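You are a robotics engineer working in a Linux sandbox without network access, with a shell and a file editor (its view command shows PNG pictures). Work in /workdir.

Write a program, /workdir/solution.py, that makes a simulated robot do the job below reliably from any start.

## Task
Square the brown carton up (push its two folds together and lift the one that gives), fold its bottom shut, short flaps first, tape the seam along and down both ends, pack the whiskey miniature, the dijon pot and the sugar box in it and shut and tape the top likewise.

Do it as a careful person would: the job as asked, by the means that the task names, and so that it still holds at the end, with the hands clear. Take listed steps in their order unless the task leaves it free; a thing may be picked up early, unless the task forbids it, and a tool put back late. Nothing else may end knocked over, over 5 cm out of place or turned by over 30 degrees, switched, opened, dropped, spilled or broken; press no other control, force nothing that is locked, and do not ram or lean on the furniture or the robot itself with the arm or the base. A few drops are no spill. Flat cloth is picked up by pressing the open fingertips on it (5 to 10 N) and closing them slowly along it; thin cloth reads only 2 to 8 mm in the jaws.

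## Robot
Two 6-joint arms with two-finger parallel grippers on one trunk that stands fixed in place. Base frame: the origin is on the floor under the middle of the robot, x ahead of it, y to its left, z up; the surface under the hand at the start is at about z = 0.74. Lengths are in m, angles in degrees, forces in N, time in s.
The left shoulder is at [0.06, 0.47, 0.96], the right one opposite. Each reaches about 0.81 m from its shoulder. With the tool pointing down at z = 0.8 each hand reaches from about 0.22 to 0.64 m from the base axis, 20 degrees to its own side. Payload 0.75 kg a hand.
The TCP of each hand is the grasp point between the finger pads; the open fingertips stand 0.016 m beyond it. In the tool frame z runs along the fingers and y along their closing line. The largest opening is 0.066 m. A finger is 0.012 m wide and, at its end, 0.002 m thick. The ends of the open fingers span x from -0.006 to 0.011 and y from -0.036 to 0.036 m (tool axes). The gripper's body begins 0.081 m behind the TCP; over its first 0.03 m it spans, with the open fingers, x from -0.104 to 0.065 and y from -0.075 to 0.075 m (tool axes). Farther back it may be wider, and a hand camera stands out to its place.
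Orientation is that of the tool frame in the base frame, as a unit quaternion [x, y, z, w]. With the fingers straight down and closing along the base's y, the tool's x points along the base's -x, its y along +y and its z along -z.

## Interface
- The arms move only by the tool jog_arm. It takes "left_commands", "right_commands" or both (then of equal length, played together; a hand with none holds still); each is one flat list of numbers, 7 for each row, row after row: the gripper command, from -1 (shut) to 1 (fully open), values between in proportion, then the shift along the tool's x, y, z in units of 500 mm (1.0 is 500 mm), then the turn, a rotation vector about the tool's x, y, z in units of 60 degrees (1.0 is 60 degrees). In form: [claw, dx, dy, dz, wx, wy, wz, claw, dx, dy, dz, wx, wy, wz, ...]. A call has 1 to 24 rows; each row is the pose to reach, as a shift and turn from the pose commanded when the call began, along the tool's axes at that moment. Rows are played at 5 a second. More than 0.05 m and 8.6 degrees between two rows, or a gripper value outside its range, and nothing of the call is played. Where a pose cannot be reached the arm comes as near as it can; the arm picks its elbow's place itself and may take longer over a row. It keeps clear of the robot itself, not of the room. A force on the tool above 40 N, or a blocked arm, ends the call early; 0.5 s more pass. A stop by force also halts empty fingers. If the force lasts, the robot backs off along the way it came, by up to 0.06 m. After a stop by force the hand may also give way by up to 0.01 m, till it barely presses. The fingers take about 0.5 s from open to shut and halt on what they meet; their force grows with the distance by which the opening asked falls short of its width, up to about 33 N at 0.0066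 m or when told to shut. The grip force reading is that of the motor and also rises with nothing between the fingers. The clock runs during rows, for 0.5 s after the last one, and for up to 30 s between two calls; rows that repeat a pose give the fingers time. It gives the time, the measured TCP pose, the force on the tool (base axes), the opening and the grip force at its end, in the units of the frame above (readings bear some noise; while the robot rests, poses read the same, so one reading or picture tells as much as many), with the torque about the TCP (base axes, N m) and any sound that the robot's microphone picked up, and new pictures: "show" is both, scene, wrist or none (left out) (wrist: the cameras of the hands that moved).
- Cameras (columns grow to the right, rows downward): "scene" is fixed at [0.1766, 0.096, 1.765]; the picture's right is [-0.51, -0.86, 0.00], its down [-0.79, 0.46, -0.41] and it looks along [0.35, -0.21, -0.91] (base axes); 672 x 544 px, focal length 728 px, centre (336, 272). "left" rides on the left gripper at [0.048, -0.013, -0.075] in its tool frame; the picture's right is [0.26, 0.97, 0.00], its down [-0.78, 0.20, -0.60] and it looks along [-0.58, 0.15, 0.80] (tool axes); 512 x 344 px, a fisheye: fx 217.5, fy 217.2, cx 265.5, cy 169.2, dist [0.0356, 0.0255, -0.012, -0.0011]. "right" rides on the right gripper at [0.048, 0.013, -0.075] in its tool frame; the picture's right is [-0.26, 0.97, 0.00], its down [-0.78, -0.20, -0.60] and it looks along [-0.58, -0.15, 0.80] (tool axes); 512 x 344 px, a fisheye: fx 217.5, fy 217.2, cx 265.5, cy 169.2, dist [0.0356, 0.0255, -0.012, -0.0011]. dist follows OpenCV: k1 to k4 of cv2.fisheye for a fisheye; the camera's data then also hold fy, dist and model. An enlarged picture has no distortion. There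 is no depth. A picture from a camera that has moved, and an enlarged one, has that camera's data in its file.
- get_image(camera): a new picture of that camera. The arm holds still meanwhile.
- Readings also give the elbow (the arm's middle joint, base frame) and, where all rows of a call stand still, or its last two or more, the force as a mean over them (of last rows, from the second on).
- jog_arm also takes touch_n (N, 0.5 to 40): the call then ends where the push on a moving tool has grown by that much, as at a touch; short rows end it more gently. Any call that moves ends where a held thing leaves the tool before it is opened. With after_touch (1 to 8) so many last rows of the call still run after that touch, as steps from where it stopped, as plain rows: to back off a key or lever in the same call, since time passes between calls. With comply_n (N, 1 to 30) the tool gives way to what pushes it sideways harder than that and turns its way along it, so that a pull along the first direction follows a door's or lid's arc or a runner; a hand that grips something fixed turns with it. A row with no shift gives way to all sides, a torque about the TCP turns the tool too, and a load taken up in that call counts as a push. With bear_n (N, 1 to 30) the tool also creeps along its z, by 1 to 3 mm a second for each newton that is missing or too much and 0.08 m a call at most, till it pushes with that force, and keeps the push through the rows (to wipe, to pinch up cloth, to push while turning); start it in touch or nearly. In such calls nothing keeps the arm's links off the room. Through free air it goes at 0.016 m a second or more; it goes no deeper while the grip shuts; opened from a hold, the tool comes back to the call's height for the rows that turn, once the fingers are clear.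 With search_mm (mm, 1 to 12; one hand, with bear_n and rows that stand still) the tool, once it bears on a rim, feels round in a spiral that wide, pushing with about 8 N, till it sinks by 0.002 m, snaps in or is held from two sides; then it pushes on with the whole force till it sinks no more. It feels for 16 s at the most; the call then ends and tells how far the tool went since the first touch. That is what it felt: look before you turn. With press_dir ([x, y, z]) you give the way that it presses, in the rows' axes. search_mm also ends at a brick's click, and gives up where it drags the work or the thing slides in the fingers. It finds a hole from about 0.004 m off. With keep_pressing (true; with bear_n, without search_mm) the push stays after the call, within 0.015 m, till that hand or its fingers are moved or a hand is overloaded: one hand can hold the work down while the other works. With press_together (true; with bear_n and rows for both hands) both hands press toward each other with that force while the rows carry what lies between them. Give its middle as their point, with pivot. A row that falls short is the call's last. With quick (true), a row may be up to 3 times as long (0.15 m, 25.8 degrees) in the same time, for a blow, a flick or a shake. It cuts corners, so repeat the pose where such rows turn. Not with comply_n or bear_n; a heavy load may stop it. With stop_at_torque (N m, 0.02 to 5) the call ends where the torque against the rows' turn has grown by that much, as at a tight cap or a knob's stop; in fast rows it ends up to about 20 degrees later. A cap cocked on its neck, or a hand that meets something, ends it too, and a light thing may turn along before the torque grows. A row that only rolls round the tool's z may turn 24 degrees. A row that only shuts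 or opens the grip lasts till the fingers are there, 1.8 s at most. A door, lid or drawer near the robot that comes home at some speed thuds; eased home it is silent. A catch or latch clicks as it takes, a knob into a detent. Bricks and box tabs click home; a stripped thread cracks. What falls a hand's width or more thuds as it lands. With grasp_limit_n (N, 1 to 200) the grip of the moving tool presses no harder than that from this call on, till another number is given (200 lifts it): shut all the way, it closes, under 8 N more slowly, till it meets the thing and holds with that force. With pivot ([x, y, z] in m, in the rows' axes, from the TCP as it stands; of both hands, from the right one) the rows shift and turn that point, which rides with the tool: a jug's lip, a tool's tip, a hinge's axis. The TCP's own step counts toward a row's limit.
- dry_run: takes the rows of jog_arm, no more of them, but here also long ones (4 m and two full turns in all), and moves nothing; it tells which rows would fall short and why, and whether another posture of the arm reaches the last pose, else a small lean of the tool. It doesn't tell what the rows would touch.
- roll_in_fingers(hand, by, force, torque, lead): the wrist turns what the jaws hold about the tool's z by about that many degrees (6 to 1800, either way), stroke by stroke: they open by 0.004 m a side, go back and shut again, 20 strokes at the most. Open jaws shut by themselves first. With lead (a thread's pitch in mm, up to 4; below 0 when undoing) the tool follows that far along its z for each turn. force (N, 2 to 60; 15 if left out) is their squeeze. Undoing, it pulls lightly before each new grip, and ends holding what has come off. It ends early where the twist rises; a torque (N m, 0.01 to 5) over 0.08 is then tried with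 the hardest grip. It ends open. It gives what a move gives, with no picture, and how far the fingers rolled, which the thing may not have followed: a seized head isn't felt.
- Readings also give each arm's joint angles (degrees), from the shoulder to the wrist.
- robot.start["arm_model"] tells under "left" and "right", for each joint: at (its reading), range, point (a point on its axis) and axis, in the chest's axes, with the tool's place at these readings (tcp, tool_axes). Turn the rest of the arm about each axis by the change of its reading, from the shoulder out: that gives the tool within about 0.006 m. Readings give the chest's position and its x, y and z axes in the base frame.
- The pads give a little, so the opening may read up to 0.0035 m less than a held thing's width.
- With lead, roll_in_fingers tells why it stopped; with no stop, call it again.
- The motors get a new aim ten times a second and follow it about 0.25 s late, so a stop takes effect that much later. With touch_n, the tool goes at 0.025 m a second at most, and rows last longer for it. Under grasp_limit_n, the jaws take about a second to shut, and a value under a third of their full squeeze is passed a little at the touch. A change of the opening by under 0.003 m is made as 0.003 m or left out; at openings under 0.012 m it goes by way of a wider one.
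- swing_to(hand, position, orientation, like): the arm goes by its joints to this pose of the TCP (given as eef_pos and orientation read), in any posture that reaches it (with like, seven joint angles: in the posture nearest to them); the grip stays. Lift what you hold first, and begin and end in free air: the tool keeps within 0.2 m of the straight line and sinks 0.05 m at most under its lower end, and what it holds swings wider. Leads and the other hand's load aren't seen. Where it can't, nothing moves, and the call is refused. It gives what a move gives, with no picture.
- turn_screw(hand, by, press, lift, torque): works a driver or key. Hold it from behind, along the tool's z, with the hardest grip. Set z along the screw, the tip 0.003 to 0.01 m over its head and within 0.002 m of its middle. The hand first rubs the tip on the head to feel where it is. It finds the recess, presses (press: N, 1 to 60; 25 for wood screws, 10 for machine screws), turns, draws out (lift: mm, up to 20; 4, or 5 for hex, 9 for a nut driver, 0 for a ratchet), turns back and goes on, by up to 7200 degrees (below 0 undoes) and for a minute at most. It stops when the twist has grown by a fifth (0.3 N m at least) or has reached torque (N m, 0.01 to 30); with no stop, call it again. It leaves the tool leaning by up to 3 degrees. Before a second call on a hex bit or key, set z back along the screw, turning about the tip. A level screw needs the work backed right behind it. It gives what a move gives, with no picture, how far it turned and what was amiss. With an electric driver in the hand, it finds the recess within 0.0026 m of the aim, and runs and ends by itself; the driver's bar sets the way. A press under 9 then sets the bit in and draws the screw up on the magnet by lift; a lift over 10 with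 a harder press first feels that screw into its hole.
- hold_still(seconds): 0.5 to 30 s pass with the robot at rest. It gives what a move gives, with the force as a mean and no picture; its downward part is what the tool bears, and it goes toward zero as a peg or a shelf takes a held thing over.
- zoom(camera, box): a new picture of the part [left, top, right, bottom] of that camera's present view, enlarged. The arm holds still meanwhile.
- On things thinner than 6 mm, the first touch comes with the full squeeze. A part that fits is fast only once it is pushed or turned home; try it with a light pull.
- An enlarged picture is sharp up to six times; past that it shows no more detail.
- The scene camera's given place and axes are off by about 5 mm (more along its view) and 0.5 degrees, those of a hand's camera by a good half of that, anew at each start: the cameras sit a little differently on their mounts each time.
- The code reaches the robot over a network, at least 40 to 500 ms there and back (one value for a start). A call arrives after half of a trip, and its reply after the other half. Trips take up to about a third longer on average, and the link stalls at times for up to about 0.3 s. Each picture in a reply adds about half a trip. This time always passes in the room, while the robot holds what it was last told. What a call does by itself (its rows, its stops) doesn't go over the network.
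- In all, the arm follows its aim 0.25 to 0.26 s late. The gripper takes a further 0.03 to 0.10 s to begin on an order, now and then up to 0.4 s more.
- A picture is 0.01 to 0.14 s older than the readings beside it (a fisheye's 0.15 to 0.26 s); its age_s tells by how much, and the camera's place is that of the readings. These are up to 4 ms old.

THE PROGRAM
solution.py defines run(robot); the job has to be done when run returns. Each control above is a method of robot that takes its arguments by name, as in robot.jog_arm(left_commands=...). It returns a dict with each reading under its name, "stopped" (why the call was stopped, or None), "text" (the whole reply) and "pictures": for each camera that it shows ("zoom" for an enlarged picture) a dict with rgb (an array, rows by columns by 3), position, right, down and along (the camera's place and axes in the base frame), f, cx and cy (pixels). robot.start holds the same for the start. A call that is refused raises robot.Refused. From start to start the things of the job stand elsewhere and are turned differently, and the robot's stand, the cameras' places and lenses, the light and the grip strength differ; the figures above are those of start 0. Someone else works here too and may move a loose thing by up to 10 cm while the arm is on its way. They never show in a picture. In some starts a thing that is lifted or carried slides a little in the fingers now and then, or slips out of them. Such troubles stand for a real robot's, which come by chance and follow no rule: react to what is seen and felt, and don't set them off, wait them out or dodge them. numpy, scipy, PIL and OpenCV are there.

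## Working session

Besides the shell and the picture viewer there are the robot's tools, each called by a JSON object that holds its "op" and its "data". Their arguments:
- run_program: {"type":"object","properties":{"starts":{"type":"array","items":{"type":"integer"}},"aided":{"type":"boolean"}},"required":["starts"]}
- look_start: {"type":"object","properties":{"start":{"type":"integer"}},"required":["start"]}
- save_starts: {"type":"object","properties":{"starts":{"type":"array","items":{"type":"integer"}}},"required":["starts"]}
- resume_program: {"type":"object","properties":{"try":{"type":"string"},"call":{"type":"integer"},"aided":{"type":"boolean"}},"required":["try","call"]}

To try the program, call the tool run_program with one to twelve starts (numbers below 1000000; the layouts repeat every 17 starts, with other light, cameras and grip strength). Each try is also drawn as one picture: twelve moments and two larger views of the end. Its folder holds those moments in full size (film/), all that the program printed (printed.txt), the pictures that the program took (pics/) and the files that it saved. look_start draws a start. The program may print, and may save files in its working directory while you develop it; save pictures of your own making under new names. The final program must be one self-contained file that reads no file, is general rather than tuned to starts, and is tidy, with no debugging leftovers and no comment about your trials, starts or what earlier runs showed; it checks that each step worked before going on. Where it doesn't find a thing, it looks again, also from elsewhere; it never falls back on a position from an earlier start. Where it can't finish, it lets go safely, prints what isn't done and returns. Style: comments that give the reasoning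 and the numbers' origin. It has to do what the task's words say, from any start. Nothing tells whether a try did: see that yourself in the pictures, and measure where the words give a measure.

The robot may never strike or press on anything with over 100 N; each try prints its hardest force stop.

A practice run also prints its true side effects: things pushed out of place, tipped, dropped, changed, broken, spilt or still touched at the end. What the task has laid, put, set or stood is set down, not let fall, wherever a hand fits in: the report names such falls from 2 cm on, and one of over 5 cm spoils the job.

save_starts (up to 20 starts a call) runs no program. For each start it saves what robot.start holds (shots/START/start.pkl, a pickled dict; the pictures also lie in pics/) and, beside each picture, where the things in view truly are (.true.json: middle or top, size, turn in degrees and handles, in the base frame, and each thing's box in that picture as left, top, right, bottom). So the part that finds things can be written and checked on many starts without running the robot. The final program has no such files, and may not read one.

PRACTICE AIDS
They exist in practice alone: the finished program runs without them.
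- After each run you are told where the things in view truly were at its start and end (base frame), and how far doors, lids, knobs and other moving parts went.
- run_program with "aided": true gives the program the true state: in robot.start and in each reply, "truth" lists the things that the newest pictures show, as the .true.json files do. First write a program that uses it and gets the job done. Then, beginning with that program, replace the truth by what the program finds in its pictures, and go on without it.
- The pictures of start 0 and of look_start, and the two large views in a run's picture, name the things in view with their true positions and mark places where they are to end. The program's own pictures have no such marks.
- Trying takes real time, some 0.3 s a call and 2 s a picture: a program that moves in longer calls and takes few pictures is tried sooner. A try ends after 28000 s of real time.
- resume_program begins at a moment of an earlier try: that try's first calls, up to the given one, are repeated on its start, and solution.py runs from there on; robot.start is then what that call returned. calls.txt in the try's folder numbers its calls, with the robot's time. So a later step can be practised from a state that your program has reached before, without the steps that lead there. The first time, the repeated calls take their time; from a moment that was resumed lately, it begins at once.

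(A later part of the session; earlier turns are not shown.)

{"op": "resume_program", "data": {"try": "064_start22", "call": 164, "aided": true}}

```text
start 22: the program ran to its end; ended at 364 s after 77 calls; force stops 0; side effects: parcel board is still touched; parcel is still touched; parcel right is still touched; parcel back is still touched; picture: runs/065_start22/film.png
truly, at the start (base frame, m): whiskey miniature middle [0.428, 0.197, 0.792], turned 85.0 degrees; brown carton inside top [0.428, -0.029, 0.825], turned -90.0 degrees; dijon pot middle [0.527, 0.251, 0.785], turned -83.0 degrees; sugar box middle [0.621, 0.118, 0.791], turned 100.0 degrees; brown carton back bottom flap middle [0.385, -0.169, 0.763], turned to 0.0 degrees (shut 90.0, open 0.0); brown carton front bottom flap middle [0.386, -0.029, 0.754], turned to 0.0 degrees (shut 90.0, open 0.0); brown carton left bottom flap middle [0.39, 0.001, 0.76], turned to 0.0 degrees (shut 90.0, open 0.0); brown carton back wall middle [0.472, -0.169, 0.763], turned to 178.0 degrees (shut 90.0, open 0.0); brown carton left wall middle [0.472, 0.001, 0.76], turned to 2.0 degrees (shut 90.0, open 0.0); grey packing board middle [0.497, -0.099, 0.746], turned -90.0 degrees; brown carton back top flap middle [0.558, -0.17, 0.763], turned to 0.0 degrees (shut 90.0, open 0.0); brown carton front top flap middle [0.559, -0.03, 0.754], turned to 0.0 degrees (shut 90.0, open 0.0); brown carton left top flap middle [0.555, 0.0, 0.76], turned to 0.0 degrees (shut 90.0, open 0.0); red tape gun middle [0.494, -0.414, 0.781], turned 0.0 degrees
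truly, at the end (base frame, m): brown carton middle [0.46, -0.003, 0.754], turned -92.0 degrees; whiskey miniature middle [0.311, 0.46, 0.78], turned 85.0 degrees; brown carton inside top [0.416, -0.001, 0.826], turned -92.0 degrees; dijon pot middle [0.429, 0.461, 0.773], turned -83.0 degrees; sugar box middle [0.544, 0.461, 0.779], turned 122.0 degrees; brown carton left wall middle [0.461, 0.029, 0.772], turned to 11.1 degrees (shut 90.0, open 0.0); brown carton right wall middle [0.454, -0.172, 0.767], turned to 11.1 degrees (shut 90.0, open 0.0); brown carton back wall middle [0.455, -0.14, 0.785], turned to 168.9 degrees (shut 90.0, open 0.0); brown carton left top flap middle [0.544, 0.026, 0.772], turned to 0.0 degrees (shut 90.0, open 0.0); brown carton left bottom flap middle [0.379, 0.032, 0.771], turned to 0.0 degrees (shut 90.0, open 0.0); brown carton right bottom flap middle [0.372, -0.169, 0.767], turned to 0.0 degrees (shut 90.0, open 0.0); brown carton front top flap middle [0.547, -0.006, 0.754], turned to 0.0 degrees (shut 90.0, open 0.0); brown carton back bottom flap middle [0.369, -0.137, 0.784], turned to 0.0 degrees (shut 90.0, open 0.0); brown carton front bottom flap middle [0.374, 0.0, 0.754], turned to 0.2 degrees (shut 90.0, open 0.0); brown carton back top flap middle [0.542, -0.143, 0.785], turned to 0.0 degrees (shut 90.0, open 0.0); grey packing board middle [0.497, -0.099, 0.746], turned -90.0 degrees
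truly, parts that move: brown carton back bottom flap turns from 90 (shut) to 0 (open) degrees: 0 at the start, 0 to 0 on the way, 0 at the end; brown carton front bottom flap turns from 90 (shut) to 0 (open) degrees: 0 at the start, 0 to 0.2 on the way, 0.2 at the end; brown carton left bottom flap turns from 90 (shut) to 0 (open) degrees: 0 at the start, 0 to 0 on the way, 0 at the end; brown carton back wall turns from 90 (shut) to 0 (open) degrees: 178 at the start, 168.9 to 178 on the way, 168.9 at the end; brown carton left wall turns from 90 (shut) to 0 (open) degrees: 2 at the start, 2 to 11.1 on the way, 11.1 at the end; brown carton back top flap turns from 90 (shut) to 0 (open) degrees: 0 at the start, 0 to 0 on the way, 0 at the end; brown carton front top flap turns from 90 (shut) to 0 (open) degrees: 0 at the start, 0 to 0 on the way, 0 at the end; brown carton left top flap turns from 90 (shut) to 0 (open) degrees: 0 at the start, 0 to 0 on the way, 0 at the end
  inspect l0.74 r0.80 s0.84 skew 0 [0, 0, 0, 0] # 197  backB=0 backT=0 backW=178 frontB=0 frontT=0 leftB=0 leftT=0 leftW=2
[np.float64(-0.0007785276601262048), np.float64(-0.000279248446311553)]
  at L [  1 182  -1] [ 8 -5 -6] R [  -1 -175    8] [-7 -2  4] lw [  0 102   8] bw [  2 -68  11] [2.0]
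  0.01 L [  1 182  -1] [ 8 -5 -4] R [  -1 -161    6] [-8 -3  5] lw [  1 113   8] bw [  2 -57  10] [2.0]
  0.025 L [  4 187  -1] [8 0 0] R [   4 -155    6] [-10 -12   7] lw [  3 119   8] bw [  5 -51  10] [2.0]
  0.04 L [  9 194  -1] [8 7 2] R [   8 -148    6] [-10 -21  11] lw [  8 125   8] bw [ 10 -45  10] [2.0]
  0.055 L [ 13 200  -1] [ 8 14  3] R [  12 -141    6] [-12 -30  12] lw [ 12 131   9] bw [ 15 -39  10] [2.0]
  lift L [ 13 200  -1] [ 8 12  3] R [  12 -141   10] [  3 -22  -7] lw [ 12 132   9] bw [ 14 -38  13] [2.0]
  lift L [ 13 201  -1] [ 7 13  2] R [  13 -139   19] [  8 -19  -6] lw [ 13 133  15] bw [ 15 -37  23] [7.3]
  lift L [ 13 201  -1] [ 7 13  1] R [  12 -138   28] [  7 -18  -5] lw [ 13 134  20] bw [ 15 -35  33] [11.1]
TROUBLE in squaring the carton up # 240 : x
   # 241 true [ 0.458 -0.072  0.77 ] yaw 87.7 err [-15. -33. -17.] 89.6 backB=0 backT=0 backW=169 frontB=0 frontT=0 leftB=0 leftT=0 leftW=11 rightB=0 rightW=11
```

```bash
cd /workdir && wc -l src/*.py dev/*.py && ls
```

```text
   175 src/a_geometry.py
   291 src/b_rig.py
   116 src/c_fit.py
   154 src/d_things.py
   113 src/e_find.py
   169 src/f_sight.py
   138 src/g_bench.py
   151 src/h_goods.py
   133 src/i_erect.py
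   123 src/j_flaps.py
   135 src/k_tape.py
    20 src/z_job.py
    13 dev/an1.py
    24 dev/an2.py
   220 dev/base.py
    14 dev/cal1.py
    32 dev/cal2.py
    22 dev/exp.py
    33 dev/fake.py
     2 dev/go.py
    17 dev/rect.py
   111 dev/shim.py
   274 dev/steps.py
    35 dev/survey.py
    28 dev/t1.py
    26 dev/t10.py
    14 dev/t11.py
     6 dev/t12.py
    11 dev/t13.py
    20 dev/t14.py
    26 dev/t2.py
    18 dev/t3.py
    24 dev/t4.py
    36 dev/t5.py
    26 dev/t6.py
    15 dev/t7.py
     7 dev/t8.py
     8 dev/t9.py
    17 dev/vt.py
  2797 total
__pycache__
build.sh
dev
last.sh
lastpics.sh
mont.py
pics
runs
shots
solution.py
src
start0
state
v
```

```bash
cd /workdir && cat src/a_geometry.py src/b_rig.py
```

```text
import re
from collections import namedtuple

import cv2
import numpy as np
from scipy.spatial.transform import Rotation

# ---------------------------------------------------------------------------
# Geometry. Poses are 4x4 matrices, lengths in m, angles in degrees.
# ---------------------------------------------------------------------------

X, Y, Z = np.eye(3)
FINGERTIP = 0.016  # the fingertips stand this far beyond the TCP


class Trouble(Exception):
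    """A step could not be done; the message says which."""


class Slipped(Trouble):
    """What a hand held has left it."""


def sin(deg):
    return np.sin(np.radians(deg))


def cos(deg):
    return np.cos(np.radians(deg))


def norm(v):
    return float(np.linalg.norm(v))


def unit(v):
    return np.asarray(v, float) / np.linalg.norm(v)


def level(v):
    """The horizontal direction of a vector."""
    return unit([v[0], v[1], 0.0])


def heading(v):
    return float(np.degrees(np.arctan2(v[1], v[0])))


def wrap(angle, period=360.0):
    return (angle + period / 2) % period - period / 2


def rot(axis, deg):
    x, y, z = unit(axis)
    K = np.array([[0, -z, y], [z, 0, -x], [-y, x, 0]])
    return np.eye(3) + sin(deg) * K + (1 - cos(deg)) * K @ K


def rotvec(R):
    return Rotation.from_matrix(R).as_rotvec(degrees=True)


def from_rotvec(v):
    return Rotation.from_rotvec(np.array(v, float), degrees=True).as_matrix()


def pose(p=(0, 0, 0), R=np.eye(3)):
    T = np.eye(4)
    T[:3, :3], T[:3, 3] = R, p
    return T


def inv(T):
    return pose(-T[:3, :3].T @ T[:3, 3], T[:3, :3].T)


def put(T, points):
    """Points given in the frame T, in the frame that T is given in."""
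    return np.asarray(points, float) @ T[:3, :3].T + T[:3, 3]


def shift(T, d):
    return pose(T[:3, 3] + np.asarray(d, float), T[:3, :3])


def about(T, point, axis, deg):
    R = rot(axis, deg)
    return pose(point + R @ (T[:3, 3] - point), R @ T[:3, :3])


def twist(x, point):
    """The motion that turns about a point by the rotation vector x[3:] and shifts by x[:3]."""
    R = from_rotvec(x[3:6])
    return pose(point - R @ point + x[:3], R)


def blend(A, B, t):
    turn = from_rotvec(t * rotvec(A[:3, :3].T @ B[:3, :3]))
    return pose(A[:3, 3] + t * (B[:3, 3] - A[:3, 3]), A[:3, :3] @ turn)


def apart(A, B):
    """Distance and angle between two poses."""
    return norm(A[:3, 3] - B[:3, 3]), norm(rotvec(A[:3, :3].T @ B[:3, :3]))


def aim(z, y):
    """Tool axes with the fingers along z and the closing line as near to y as can be."""
    z = unit(z)
    x = unit(np.cross(y, z))
    return np.column_stack([x, np.cross(z, x), z])


def tip_at(p, R):
    """The TCP pose that puts the middle of the fingertips at p."""
    return pose(np.asarray(p, float) - FINGERTIP * R[:, 2], R)


DOWN = aim(-Z, Y)


# ---------------------------------------------------------------------------
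# Cameras
# ---------------------------------------------------------------------------

def project(pic, points):
    """Pixel (column, row) of points in a picture."""
    d = np.asarray(points, float) - pic['position']
    x, y, z = d @ pic['right'], d @ pic['down'], d @ pic['along']
    if pic.get('model') == 'fisheye':
        r = np.maximum(np.hypot(x, y), 1e-9)
        t = np.minimum(np.arctan2(r, z), 1.5)
        k = pic['dist']
        s = t * (1 + k[0] * t**2 + k[1] * t**4 + k[2] * t**6 + k[3] * t**8) / r
    else:
        s = 1 / np.maximum(z, 1e-3)
    return np.stack([pic['cx'] + pic['f'] * x * s, pic['cy'] + pic.get('fy', pic['f']) * y * s], -1)


def rays(pic, pixels):
    """Unit directions in which pixels look."""
    pixels = np.asarray(pixels, float)
    x = (pixels[..., 0] - pic['cx']) / pic['f']
    y = (pixels[..., 1] - pic['cy']) / pic.get('fy', pic['f'])
    z = np.ones_like(x)
    if pic.get('model') == 'fisheye':
        r = t = np.maximum(np.hypot(x, y), 1e-9)
        k = pic['dist']
        for _ in range(8):
            t = r / (1 + k[0] * t**2 + k[1] * t**4 + k[2] * t**6 + k[3] * t**8)
        x, y, z = x * np.sin(t) / r, y * np.sin(t) / r, np.cos(t)
    d = x[..., None] * pic['right'] + y[..., None] * pic['down'] + z[..., None] * pic['along']
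    return d / np.linalg.norm(d, axis=-1, keepdims=True)


def on_plane(pic, pixels, z):
    """Where pixels meet the level plane at height z."""
    d = rays(pic, pixels)
    return pic['position'] + d * ((z - pic['position'][2]) / np.minimum(d[..., 2], -1e-3))[..., None]


def camera_pose(pic):
    return pose(pic['position'], aim(pic['along'], pic['down']))


def moved(pic, T):
    """The picture with its camera carried along by the rigid motion T."""
    axes = {k: T[:3, :3] @ pic[k] for k in ('right', 'down', 'along')}
    return {**pic, **axes, 'position': put(T, pic['position'])}


def in_view(pic, pixels, margin=2):
    rows, cols = pic['rgb'].shape[:2]
    u, v = pixels[..., 0], pixels[..., 1]
    return (u >= margin) & (u < cols - 1 - margin) & (v >= margin) & (v < rows - 1 - margin)


# ---------------------------------------------------------------------------
# The arms
# ---------------------------------------------------------------------------

OPEN = 0.066   # widest opening of the jaws
SHUT = 0.0
CAMERA = np.array([0.048, 0, -0.075])  # in the tool frame
CLEAR = 0.95   # a hand that stays above this height passes over the carton's flaps
# Corners of the hand in the tool frame: fingertips, rail, camera and the bracket opposite it.
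HULL = np.array([[0, 0.036, 0.016], [0, -0.036, 0.016], [0, 0.075, -0.081], [0, -0.075, -0.081],
                 [0.065, 0, -0.07], [-0.104, 0.02, -0.081], [-0.104, -0.02, -0.081]])


class Arm:
    """One arm: its kinematics, how it trails its command, and what is known of its errors.

    All poses that go in and out are true ones: the offsets of the joints'
    readings, which Sight estimates, are taken care of here.
    """

    JOINTS = [0, 1, 3, 4, 5, 6]  # the third of the seven readings is a dummy
    UPPER, FORE, HAND, KINK = 0.3058, 0.300, 0.200, 11.23  # links and the upper arm's bend, from arm_model
    EASY_REACH = 0.58  # shoulder to wrist; farther out the elbow is nearly straight and hard to steer
    GIVE = np.array([0.5, 0.7, 0.6, 0.9, 0.9, 5.0])  # degrees that a joint yields per N m, measured

    def __init__(self, name, start):
        self.name = name
        self.out = Y if name == 'left' else -Y  # toward its own side
        model = start['arm_model'][name]
        self.shoulder = np.add(start['chest position'], model['point'][1])
        self.low, self.high = np.array(model['range'])[self.JOINTS].T
        self.offset = np.zeros(6)      # true joint angles minus their readings
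        self.drag = np.zeros(6)        # -1 to 1: the way each joint last moved against its friction
        self.load = (0.0, np.zeros(3))  # weight of what it holds, and where in the tool frame
        self.holding = None
        self.read(start)
        self.jaws = min(self.opening, OPEN)
        self.sync()

    def read(self, reply):
        get = lambda key: reply[f'{self.name}_{key}']
        self.reading = pose(get('eef_pos'), Rotation.from_quat(get('orientation')).as_matrix())
        self.force, self.opening = np.array(get('force')), get('opening')
        # The pose is read more finely than the angles, so take them from it where they agree.
        coarse, fine = np.array(get('joint angles'))[self.JOINTS], self.solve(self.reading)
        self.q = fine if fine is not None and np.abs(fine - coarse).max() < 3 else coarse

    @property
    def pose(self):
        return self.chain(self.q + self.offset)[0]

    def sync(self):
        """Take the present place as the goal, and infer the command that holds the arm there."""
        self.goal_q = self.q + self.offset
        self.goal = self.pose
        self.command = self.command_for(self.goal_q, self.drag)

    def chain(self, q):
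        """The tool's pose, the joints' axes and a point on each axis."""
        s = -self.out[1]
        base = rot(Z, s * q[0])
        elbow = self.shoulder + self.UPPER * (base @ rot(Y, q[1] + self.KINK))[:, 2]
        fore = base @ rot(Y, q[1] + q[2])
        wrist = elbow + self.FORE * fore[:, 2]
        rolled = fore @ rot(Z, s * q[3])
        R = rolled @ rot(Y, q[4]) @ rot(Z, s * q[5])
        axes = np.array([s * Z, base[:, 1], base[:, 1], s * fore[:, 2], rolled[:, 1], s * R[:, 2]])
        points = np.array([self.shoulder, self.shoulder, elbow, wrist, wrist, wrist])
        return pose(wrist + self.HAND * R[:, 2], R), axes, points

    def wrist(self, T):
        return T[:3, 3] - self.HAND * T[:3, 2] - self.shoulder

    def solve(self, T):
        """Joint angles for a pose, elbow up and wrist unflipped as at the start; None if there are none."""
        w = self.wrist(T)
        d, s = norm(w), -self.out[1]
        if not 0.1 < d < self.UPPER + self.FORE - 0.001:
            return None
        slope = np.degrees(np.arctan2(np.hypot(w[0], w[1]), w[2]))
        a, b = (np.degrees(np.arccos((one**2 + d * d - other**2) / (2 * one * d)))
                for one, other in ((self.UPPER, self.FORE), (self.FORE, self.UPPER)))
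        M = (rot(Z, heading(w)) @ rot(Y, slope + b)).T @ T[:3, :3]
        q = np.array([s * heading(w), slope - a - self.KINK, a + b + self.KINK, s * heading(M[:, 2]),
                      np.degrees(np.arccos(np.clip(M[2, 2], -1, 1))), s * heading([-M[2, 0], M[2, 1]])])
        return q if (q > self.low).all() and (q < self.high).all() else None

    def easy(self, T):
        """Is the pose well within reach, off the joints' ends and off the straight wrist?"""
        q = self.solve(T)
        return (q is not None and norm(self.wrist(T)) <= self.EASY_REACH and q[4] > 14
                and (q > self.low + 6).all() and (q < self.high - 6).all())

    def lean(self, T, axis, least=0):
        """The pose tilted about its fingertips, wrist toward the shoulder, as far as the reach needs."""
        tip = put(T, [0, 0, FINGERTIP])
        sign = -np.sign(np.cross(axis, -T[:3, 2]) @ self.wrist(T))
        for angle in range(least, 50):
            leaning = about(T, tip, axis, sign * angle)
            if norm(self.wrist(leaning)) <= self.EASY_REACH:
                break
        return leaning

    def above(self, T, height):
        """The pose raised till the whole hand clears a height, and drawn in if that is out of reach."""
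        T = shift(T, Z * max(0.0, height - put(T, HULL)[:, 2].min()))
        w = self.wrist(T)
        room = np.sqrt(max((self.EASY_REACH + 0.01)**2 - w[2]**2, 0.01))
        return shift(T, -level(w) * max(0.0, np.hypot(w[0], w[1]) - room))

    def viewing(self, target, offset, spin=0):
        """A pose to look at a target from that far off it, or from nearer the shoulder if need be.

        The camera looks 36 degrees inward, at the fingertips; the free half of
        its picture is centred 15 degrees off the fingers' direction.
        """
        eye = np.add(target, offset)
        for _ in range(40):
            R = aim(target - eye, rot(Z, spin) @ Y) @ rot(Y, 15)
            T = pose(eye - R @ CAMERA, R)
            if self.easy(T):
                return T
            eye = eye + 0.01 * level(self.shoulder - eye) * np.sign(norm(self.wrist(T)) - 0.4)
        raise Trouble(f'the {self.name} hand cannot look at {np.round(target, 2)}')

    def command_for(self, q, drag):
        """The pose to command so that the arm comes to rest at the true angles q.

        Each joint stops short by its friction and sags under the links' weight;
        the figures are fitted to readings against commands over the workspace.
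        """
        T, axes, points = self.chain(q)

        def torque(weight, point, carried_by=6):
            return (axes * np.cross(point - points, -weight * Z)).sum(1) * (np.arange(6) < carried_by)

        own = torque(8.8, points[2], 2) + torque(6.9, points[3], 3) + torque(7.8, points[3] + 0.09 * T[:3, 2], 5)
        sag = np.array([0, 0.18, -0.12, 0.03, 0, 0]) + np.array([0, 0.142, 0.125, 0.45, 0.45, 0]) * own
        sag += self.GIVE * torque(self.load[0], put(T, self.load[1]))
        friction = np.array([0.19, 0.58, 0.3, 0.24, 0.24, 0.18]) + np.array([0, 0.068, 0.035, 0, 0, 0]) * np.abs(own)
        return self.chain(np.clip(q - self.offset - sag + friction * drag, self.low + 1, self.high - 1))[0]

    def row(self, goal, jaws, before):
        """One row of a move, after the row before."""
        q = self.solve(goal)
        if q is None or np.abs(q - before.goal_q).max() > 90:
            raise Trouble(f'the {self.name} hand cannot reach {goal[:3, 3].round(2)}')
        drag = np.clip(before.drag + (q - before.goal_q) / 0.12, -1, 1)
        return Row(goal, q, drag, self.command_for(q, drag), jaws)


Row = namedtuple('Row', 'goal goal_q drag command jaws')


class Rig:
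    """Both arms, moved along paths of true poses."""

    def __init__(self, robot):
        self.robot = robot
        self.left, self.right = self.arms = Arm('left', robot.start), Arm('right', robot.start)
        self.heard = []

    def call(self, control, **arguments):
        reply = getattr(self.robot, control)(**arguments)
        if 'left_eef_pos' in reply:
            for arm in self.arms:
                arm.read(reply)
        self.heard += re.findall(r'heard: (.*)', reply['text'])
        return reply

    def rows(self, paths, jaws, step, turn, rest):
        """The paths cut into rows that jog_arm takes; the hands pass their waypoints together."""
        paths = {arm: list(np.reshape(path, (-1, 4, 4))) for arm, path in paths.items()}
        for arm in jaws:
            paths.setdefault(arm, [arm.goal])
        count = max(map(len, paths.values()))
        widths, rows = {}, {}
        for arm, path in paths.items():
            paths[arm] = [arm.goal] + path + path[-1:] * (count - len(path))
            width = np.broadcast_to(jaws.get(arm, arm.jaws), count)
            widths[arm] = [arm.jaws if np.ndim(jaws.get(arm)) else width[0], *width]
            rows[arm] = [Row(arm.goal, arm.goal_q, arm.drag, arm.command, widths[arm][0])]
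        for i in range(count):
            gaps = np.array([apart(path[i], path[i + 1]) for path in paths.values()])
            parts = max(1, int(np.ceil((gaps / [step, turn]).max())))
            for t in np.arange(1, parts + 1) / parts:
                new = {arm: arm.row(blend(path[i], path[i + 1], t), np.interp(t, [0, 1], widths[arm][i:i + 2]),
                                    rows[arm][-1]) for arm, path in paths.items()}
                # Reversing a joint's friction can make the command jump past a row's limit.
                jumps = np.array([apart(rows[arm][-1].command, new[arm].command) for arm in new])
                pieces = max(1, int(np.ceil((jumps / [0.048, 8.3]).max())))
                for arm, row in new.items():
                    last = rows[arm][-1].command
                    rows[arm] += [row._replace(command=blend(last, row.command, (k + 1) / pieces))
                                  for k in range(pieces)]
        return {arm: made[1:] + made[-1:] * rest for arm, made in rows.items()}

    def go(self, paths, jaws=None, step=0.028, turn=5.5, rest=0, touch=None):
        """Move each arm through its poses; jaws gives an opening, or one for each pose.

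        With touch (N) the move ends where the hand meets something, and True is
        returned. Any other stop raises Trouble.
        """
        rows = self.rows(paths, jaws or {}, step, turn, rest)
        total, done = len(next(iter(rows.values()))), 0
        size = int(np.ceil(total / np.ceil(total / 24)))
        while done < total:
            arguments = {'touch_n': touch} if touch else {}
            for arm in rows:
                moves = [(row.jaws, inv(arm.command) @ row.command) for row in rows[arm][done:done + size]]
                arguments[arm.name + '_commands'] = [
                    float(v) for width, D in moves
                    for v in (np.clip(2 * width / OPEN - 1, -1, 1), *D[:3, 3] / 0.5, *rotvec(D[:3, :3]) / 60)]
            reply = self.call('jog_arm', **arguments)
            why = reply['stopped'] or ''
            at = re.search(r'row (\d+)', why)
            done = min(total, done + (int(at.group(1)) if at else size))
            for arm in rows:
                arm.goal, arm.goal_q, arm.drag, arm.command, arm.jaws = rows[arm][done - 1]
            short = re.search(r'\w+ hand out of reach.*', reply['text'])
            if why or short:
                for arm in rows:
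                    arm.drag = np.zeros(6)
                    arm.sync()
                if touch and 'as was asked' in why:
                    return True
                if short or 'left the tool' not in why:
                    raise Trouble(why or short.group(0))
                # A flap that springs off a finger is reported like a lost hold.
                for arm in rows:
                    if arm.holding and arm.opening < 0.012:
                        raise Slipped(f'the {arm.holding} slipped out of the fingers')
                ahead = {arm: made[min(done, total - 1):] for arm, made in rows.items()}
                return self.go({arm: [row.goal for row in made] for arm, made in ahead.items()},
                               {arm: [row.jaws for row in made] for arm, made in ahead.items()},
                               step, turn, 0, touch)
        return False

    def by(self, shifts, **options):
        return self.go({arm: shift(arm.goal, d) for arm, d in shifts.items()}, **options)

    def grip(self, jaws):
        """Set the openings and give the fingers time."""
        self.go({}, jaws, rest=3)

    def reach(self, paths, **options):
        """Move through free air and work off what the arms still lack at the end."""
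        self.go(paths, **options)
        goals = {arm: arm.goal for arm in paths}
        for _ in range(3):
            off = {arm: T for arm, T in goals.items() if apart(arm.pose, T)[0] > 0.0015}
            if not off:
                return
            for arm in off:
                arm.sync()
            self.go(off)

    def travel(self, targets, jaws=None, height=CLEAR):
        """Up, across by the joints at a safe height, and down to the targets."""
        paths = {}
        for arm, T in targets.items():
            ends = [arm.solve(arm.above(P, height)) for P in (arm.goal, T)]
            if ends[0] is None or ends[1] is None:
                raise Trouble(f'the {arm.name} hand has no way to {T[:3, 3].round(2)}')
            paths[arm] = ends
        count = 1 + int(max(np.abs(b - a).max() for a, b in paths.values()) / 5)
        self.go({arm: arm.above(arm.goal, height) for arm in targets})
        self.go({arm: [arm.above(arm.chain(a + (b - a) * (k + 1) / count)[0], height) for k in range(count)]
                 for arm, (a, b) in paths.items()}, jaws, step=0.04, turn=7.5)
        self.reach(targets)

    def feel(self, goals, force=6):
        """Move toward the goals till a hand meets something; False if none does.

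        The joints' friction reads as a force when a move begins, so the first 4 mm go unwatched.
        """
        self.go({arm: blend(arm.goal, T, 0.004 / max(apart(arm.goal, T)[0], 0.004)) for arm, T in goals.items()})
        return self.go(goals, step=0.004, touch=force)

    def bear(self, goals, most, jaws=None):
        """Push on toward the goals against what resists, aiming at most that far beyond them."""
        extra = {arm: np.zeros(3) for arm in goals}
        for _ in range(4):
            self.go({arm: shift(T, extra[arm]) for arm, T in goals.items()}, jaws, step=0.006, rest=1)
            lacking = {arm: T[:3, 3] - arm.pose[:3, 3] for arm, T in goals.items()}
            if max(map(norm, lacking.values())) < 0.003:
                return
            for arm, d in lacking.items():
                extra[arm] = (extra[arm] + d) * min(1.0, most / max(norm(extra[arm] + d), 1e-6))
```

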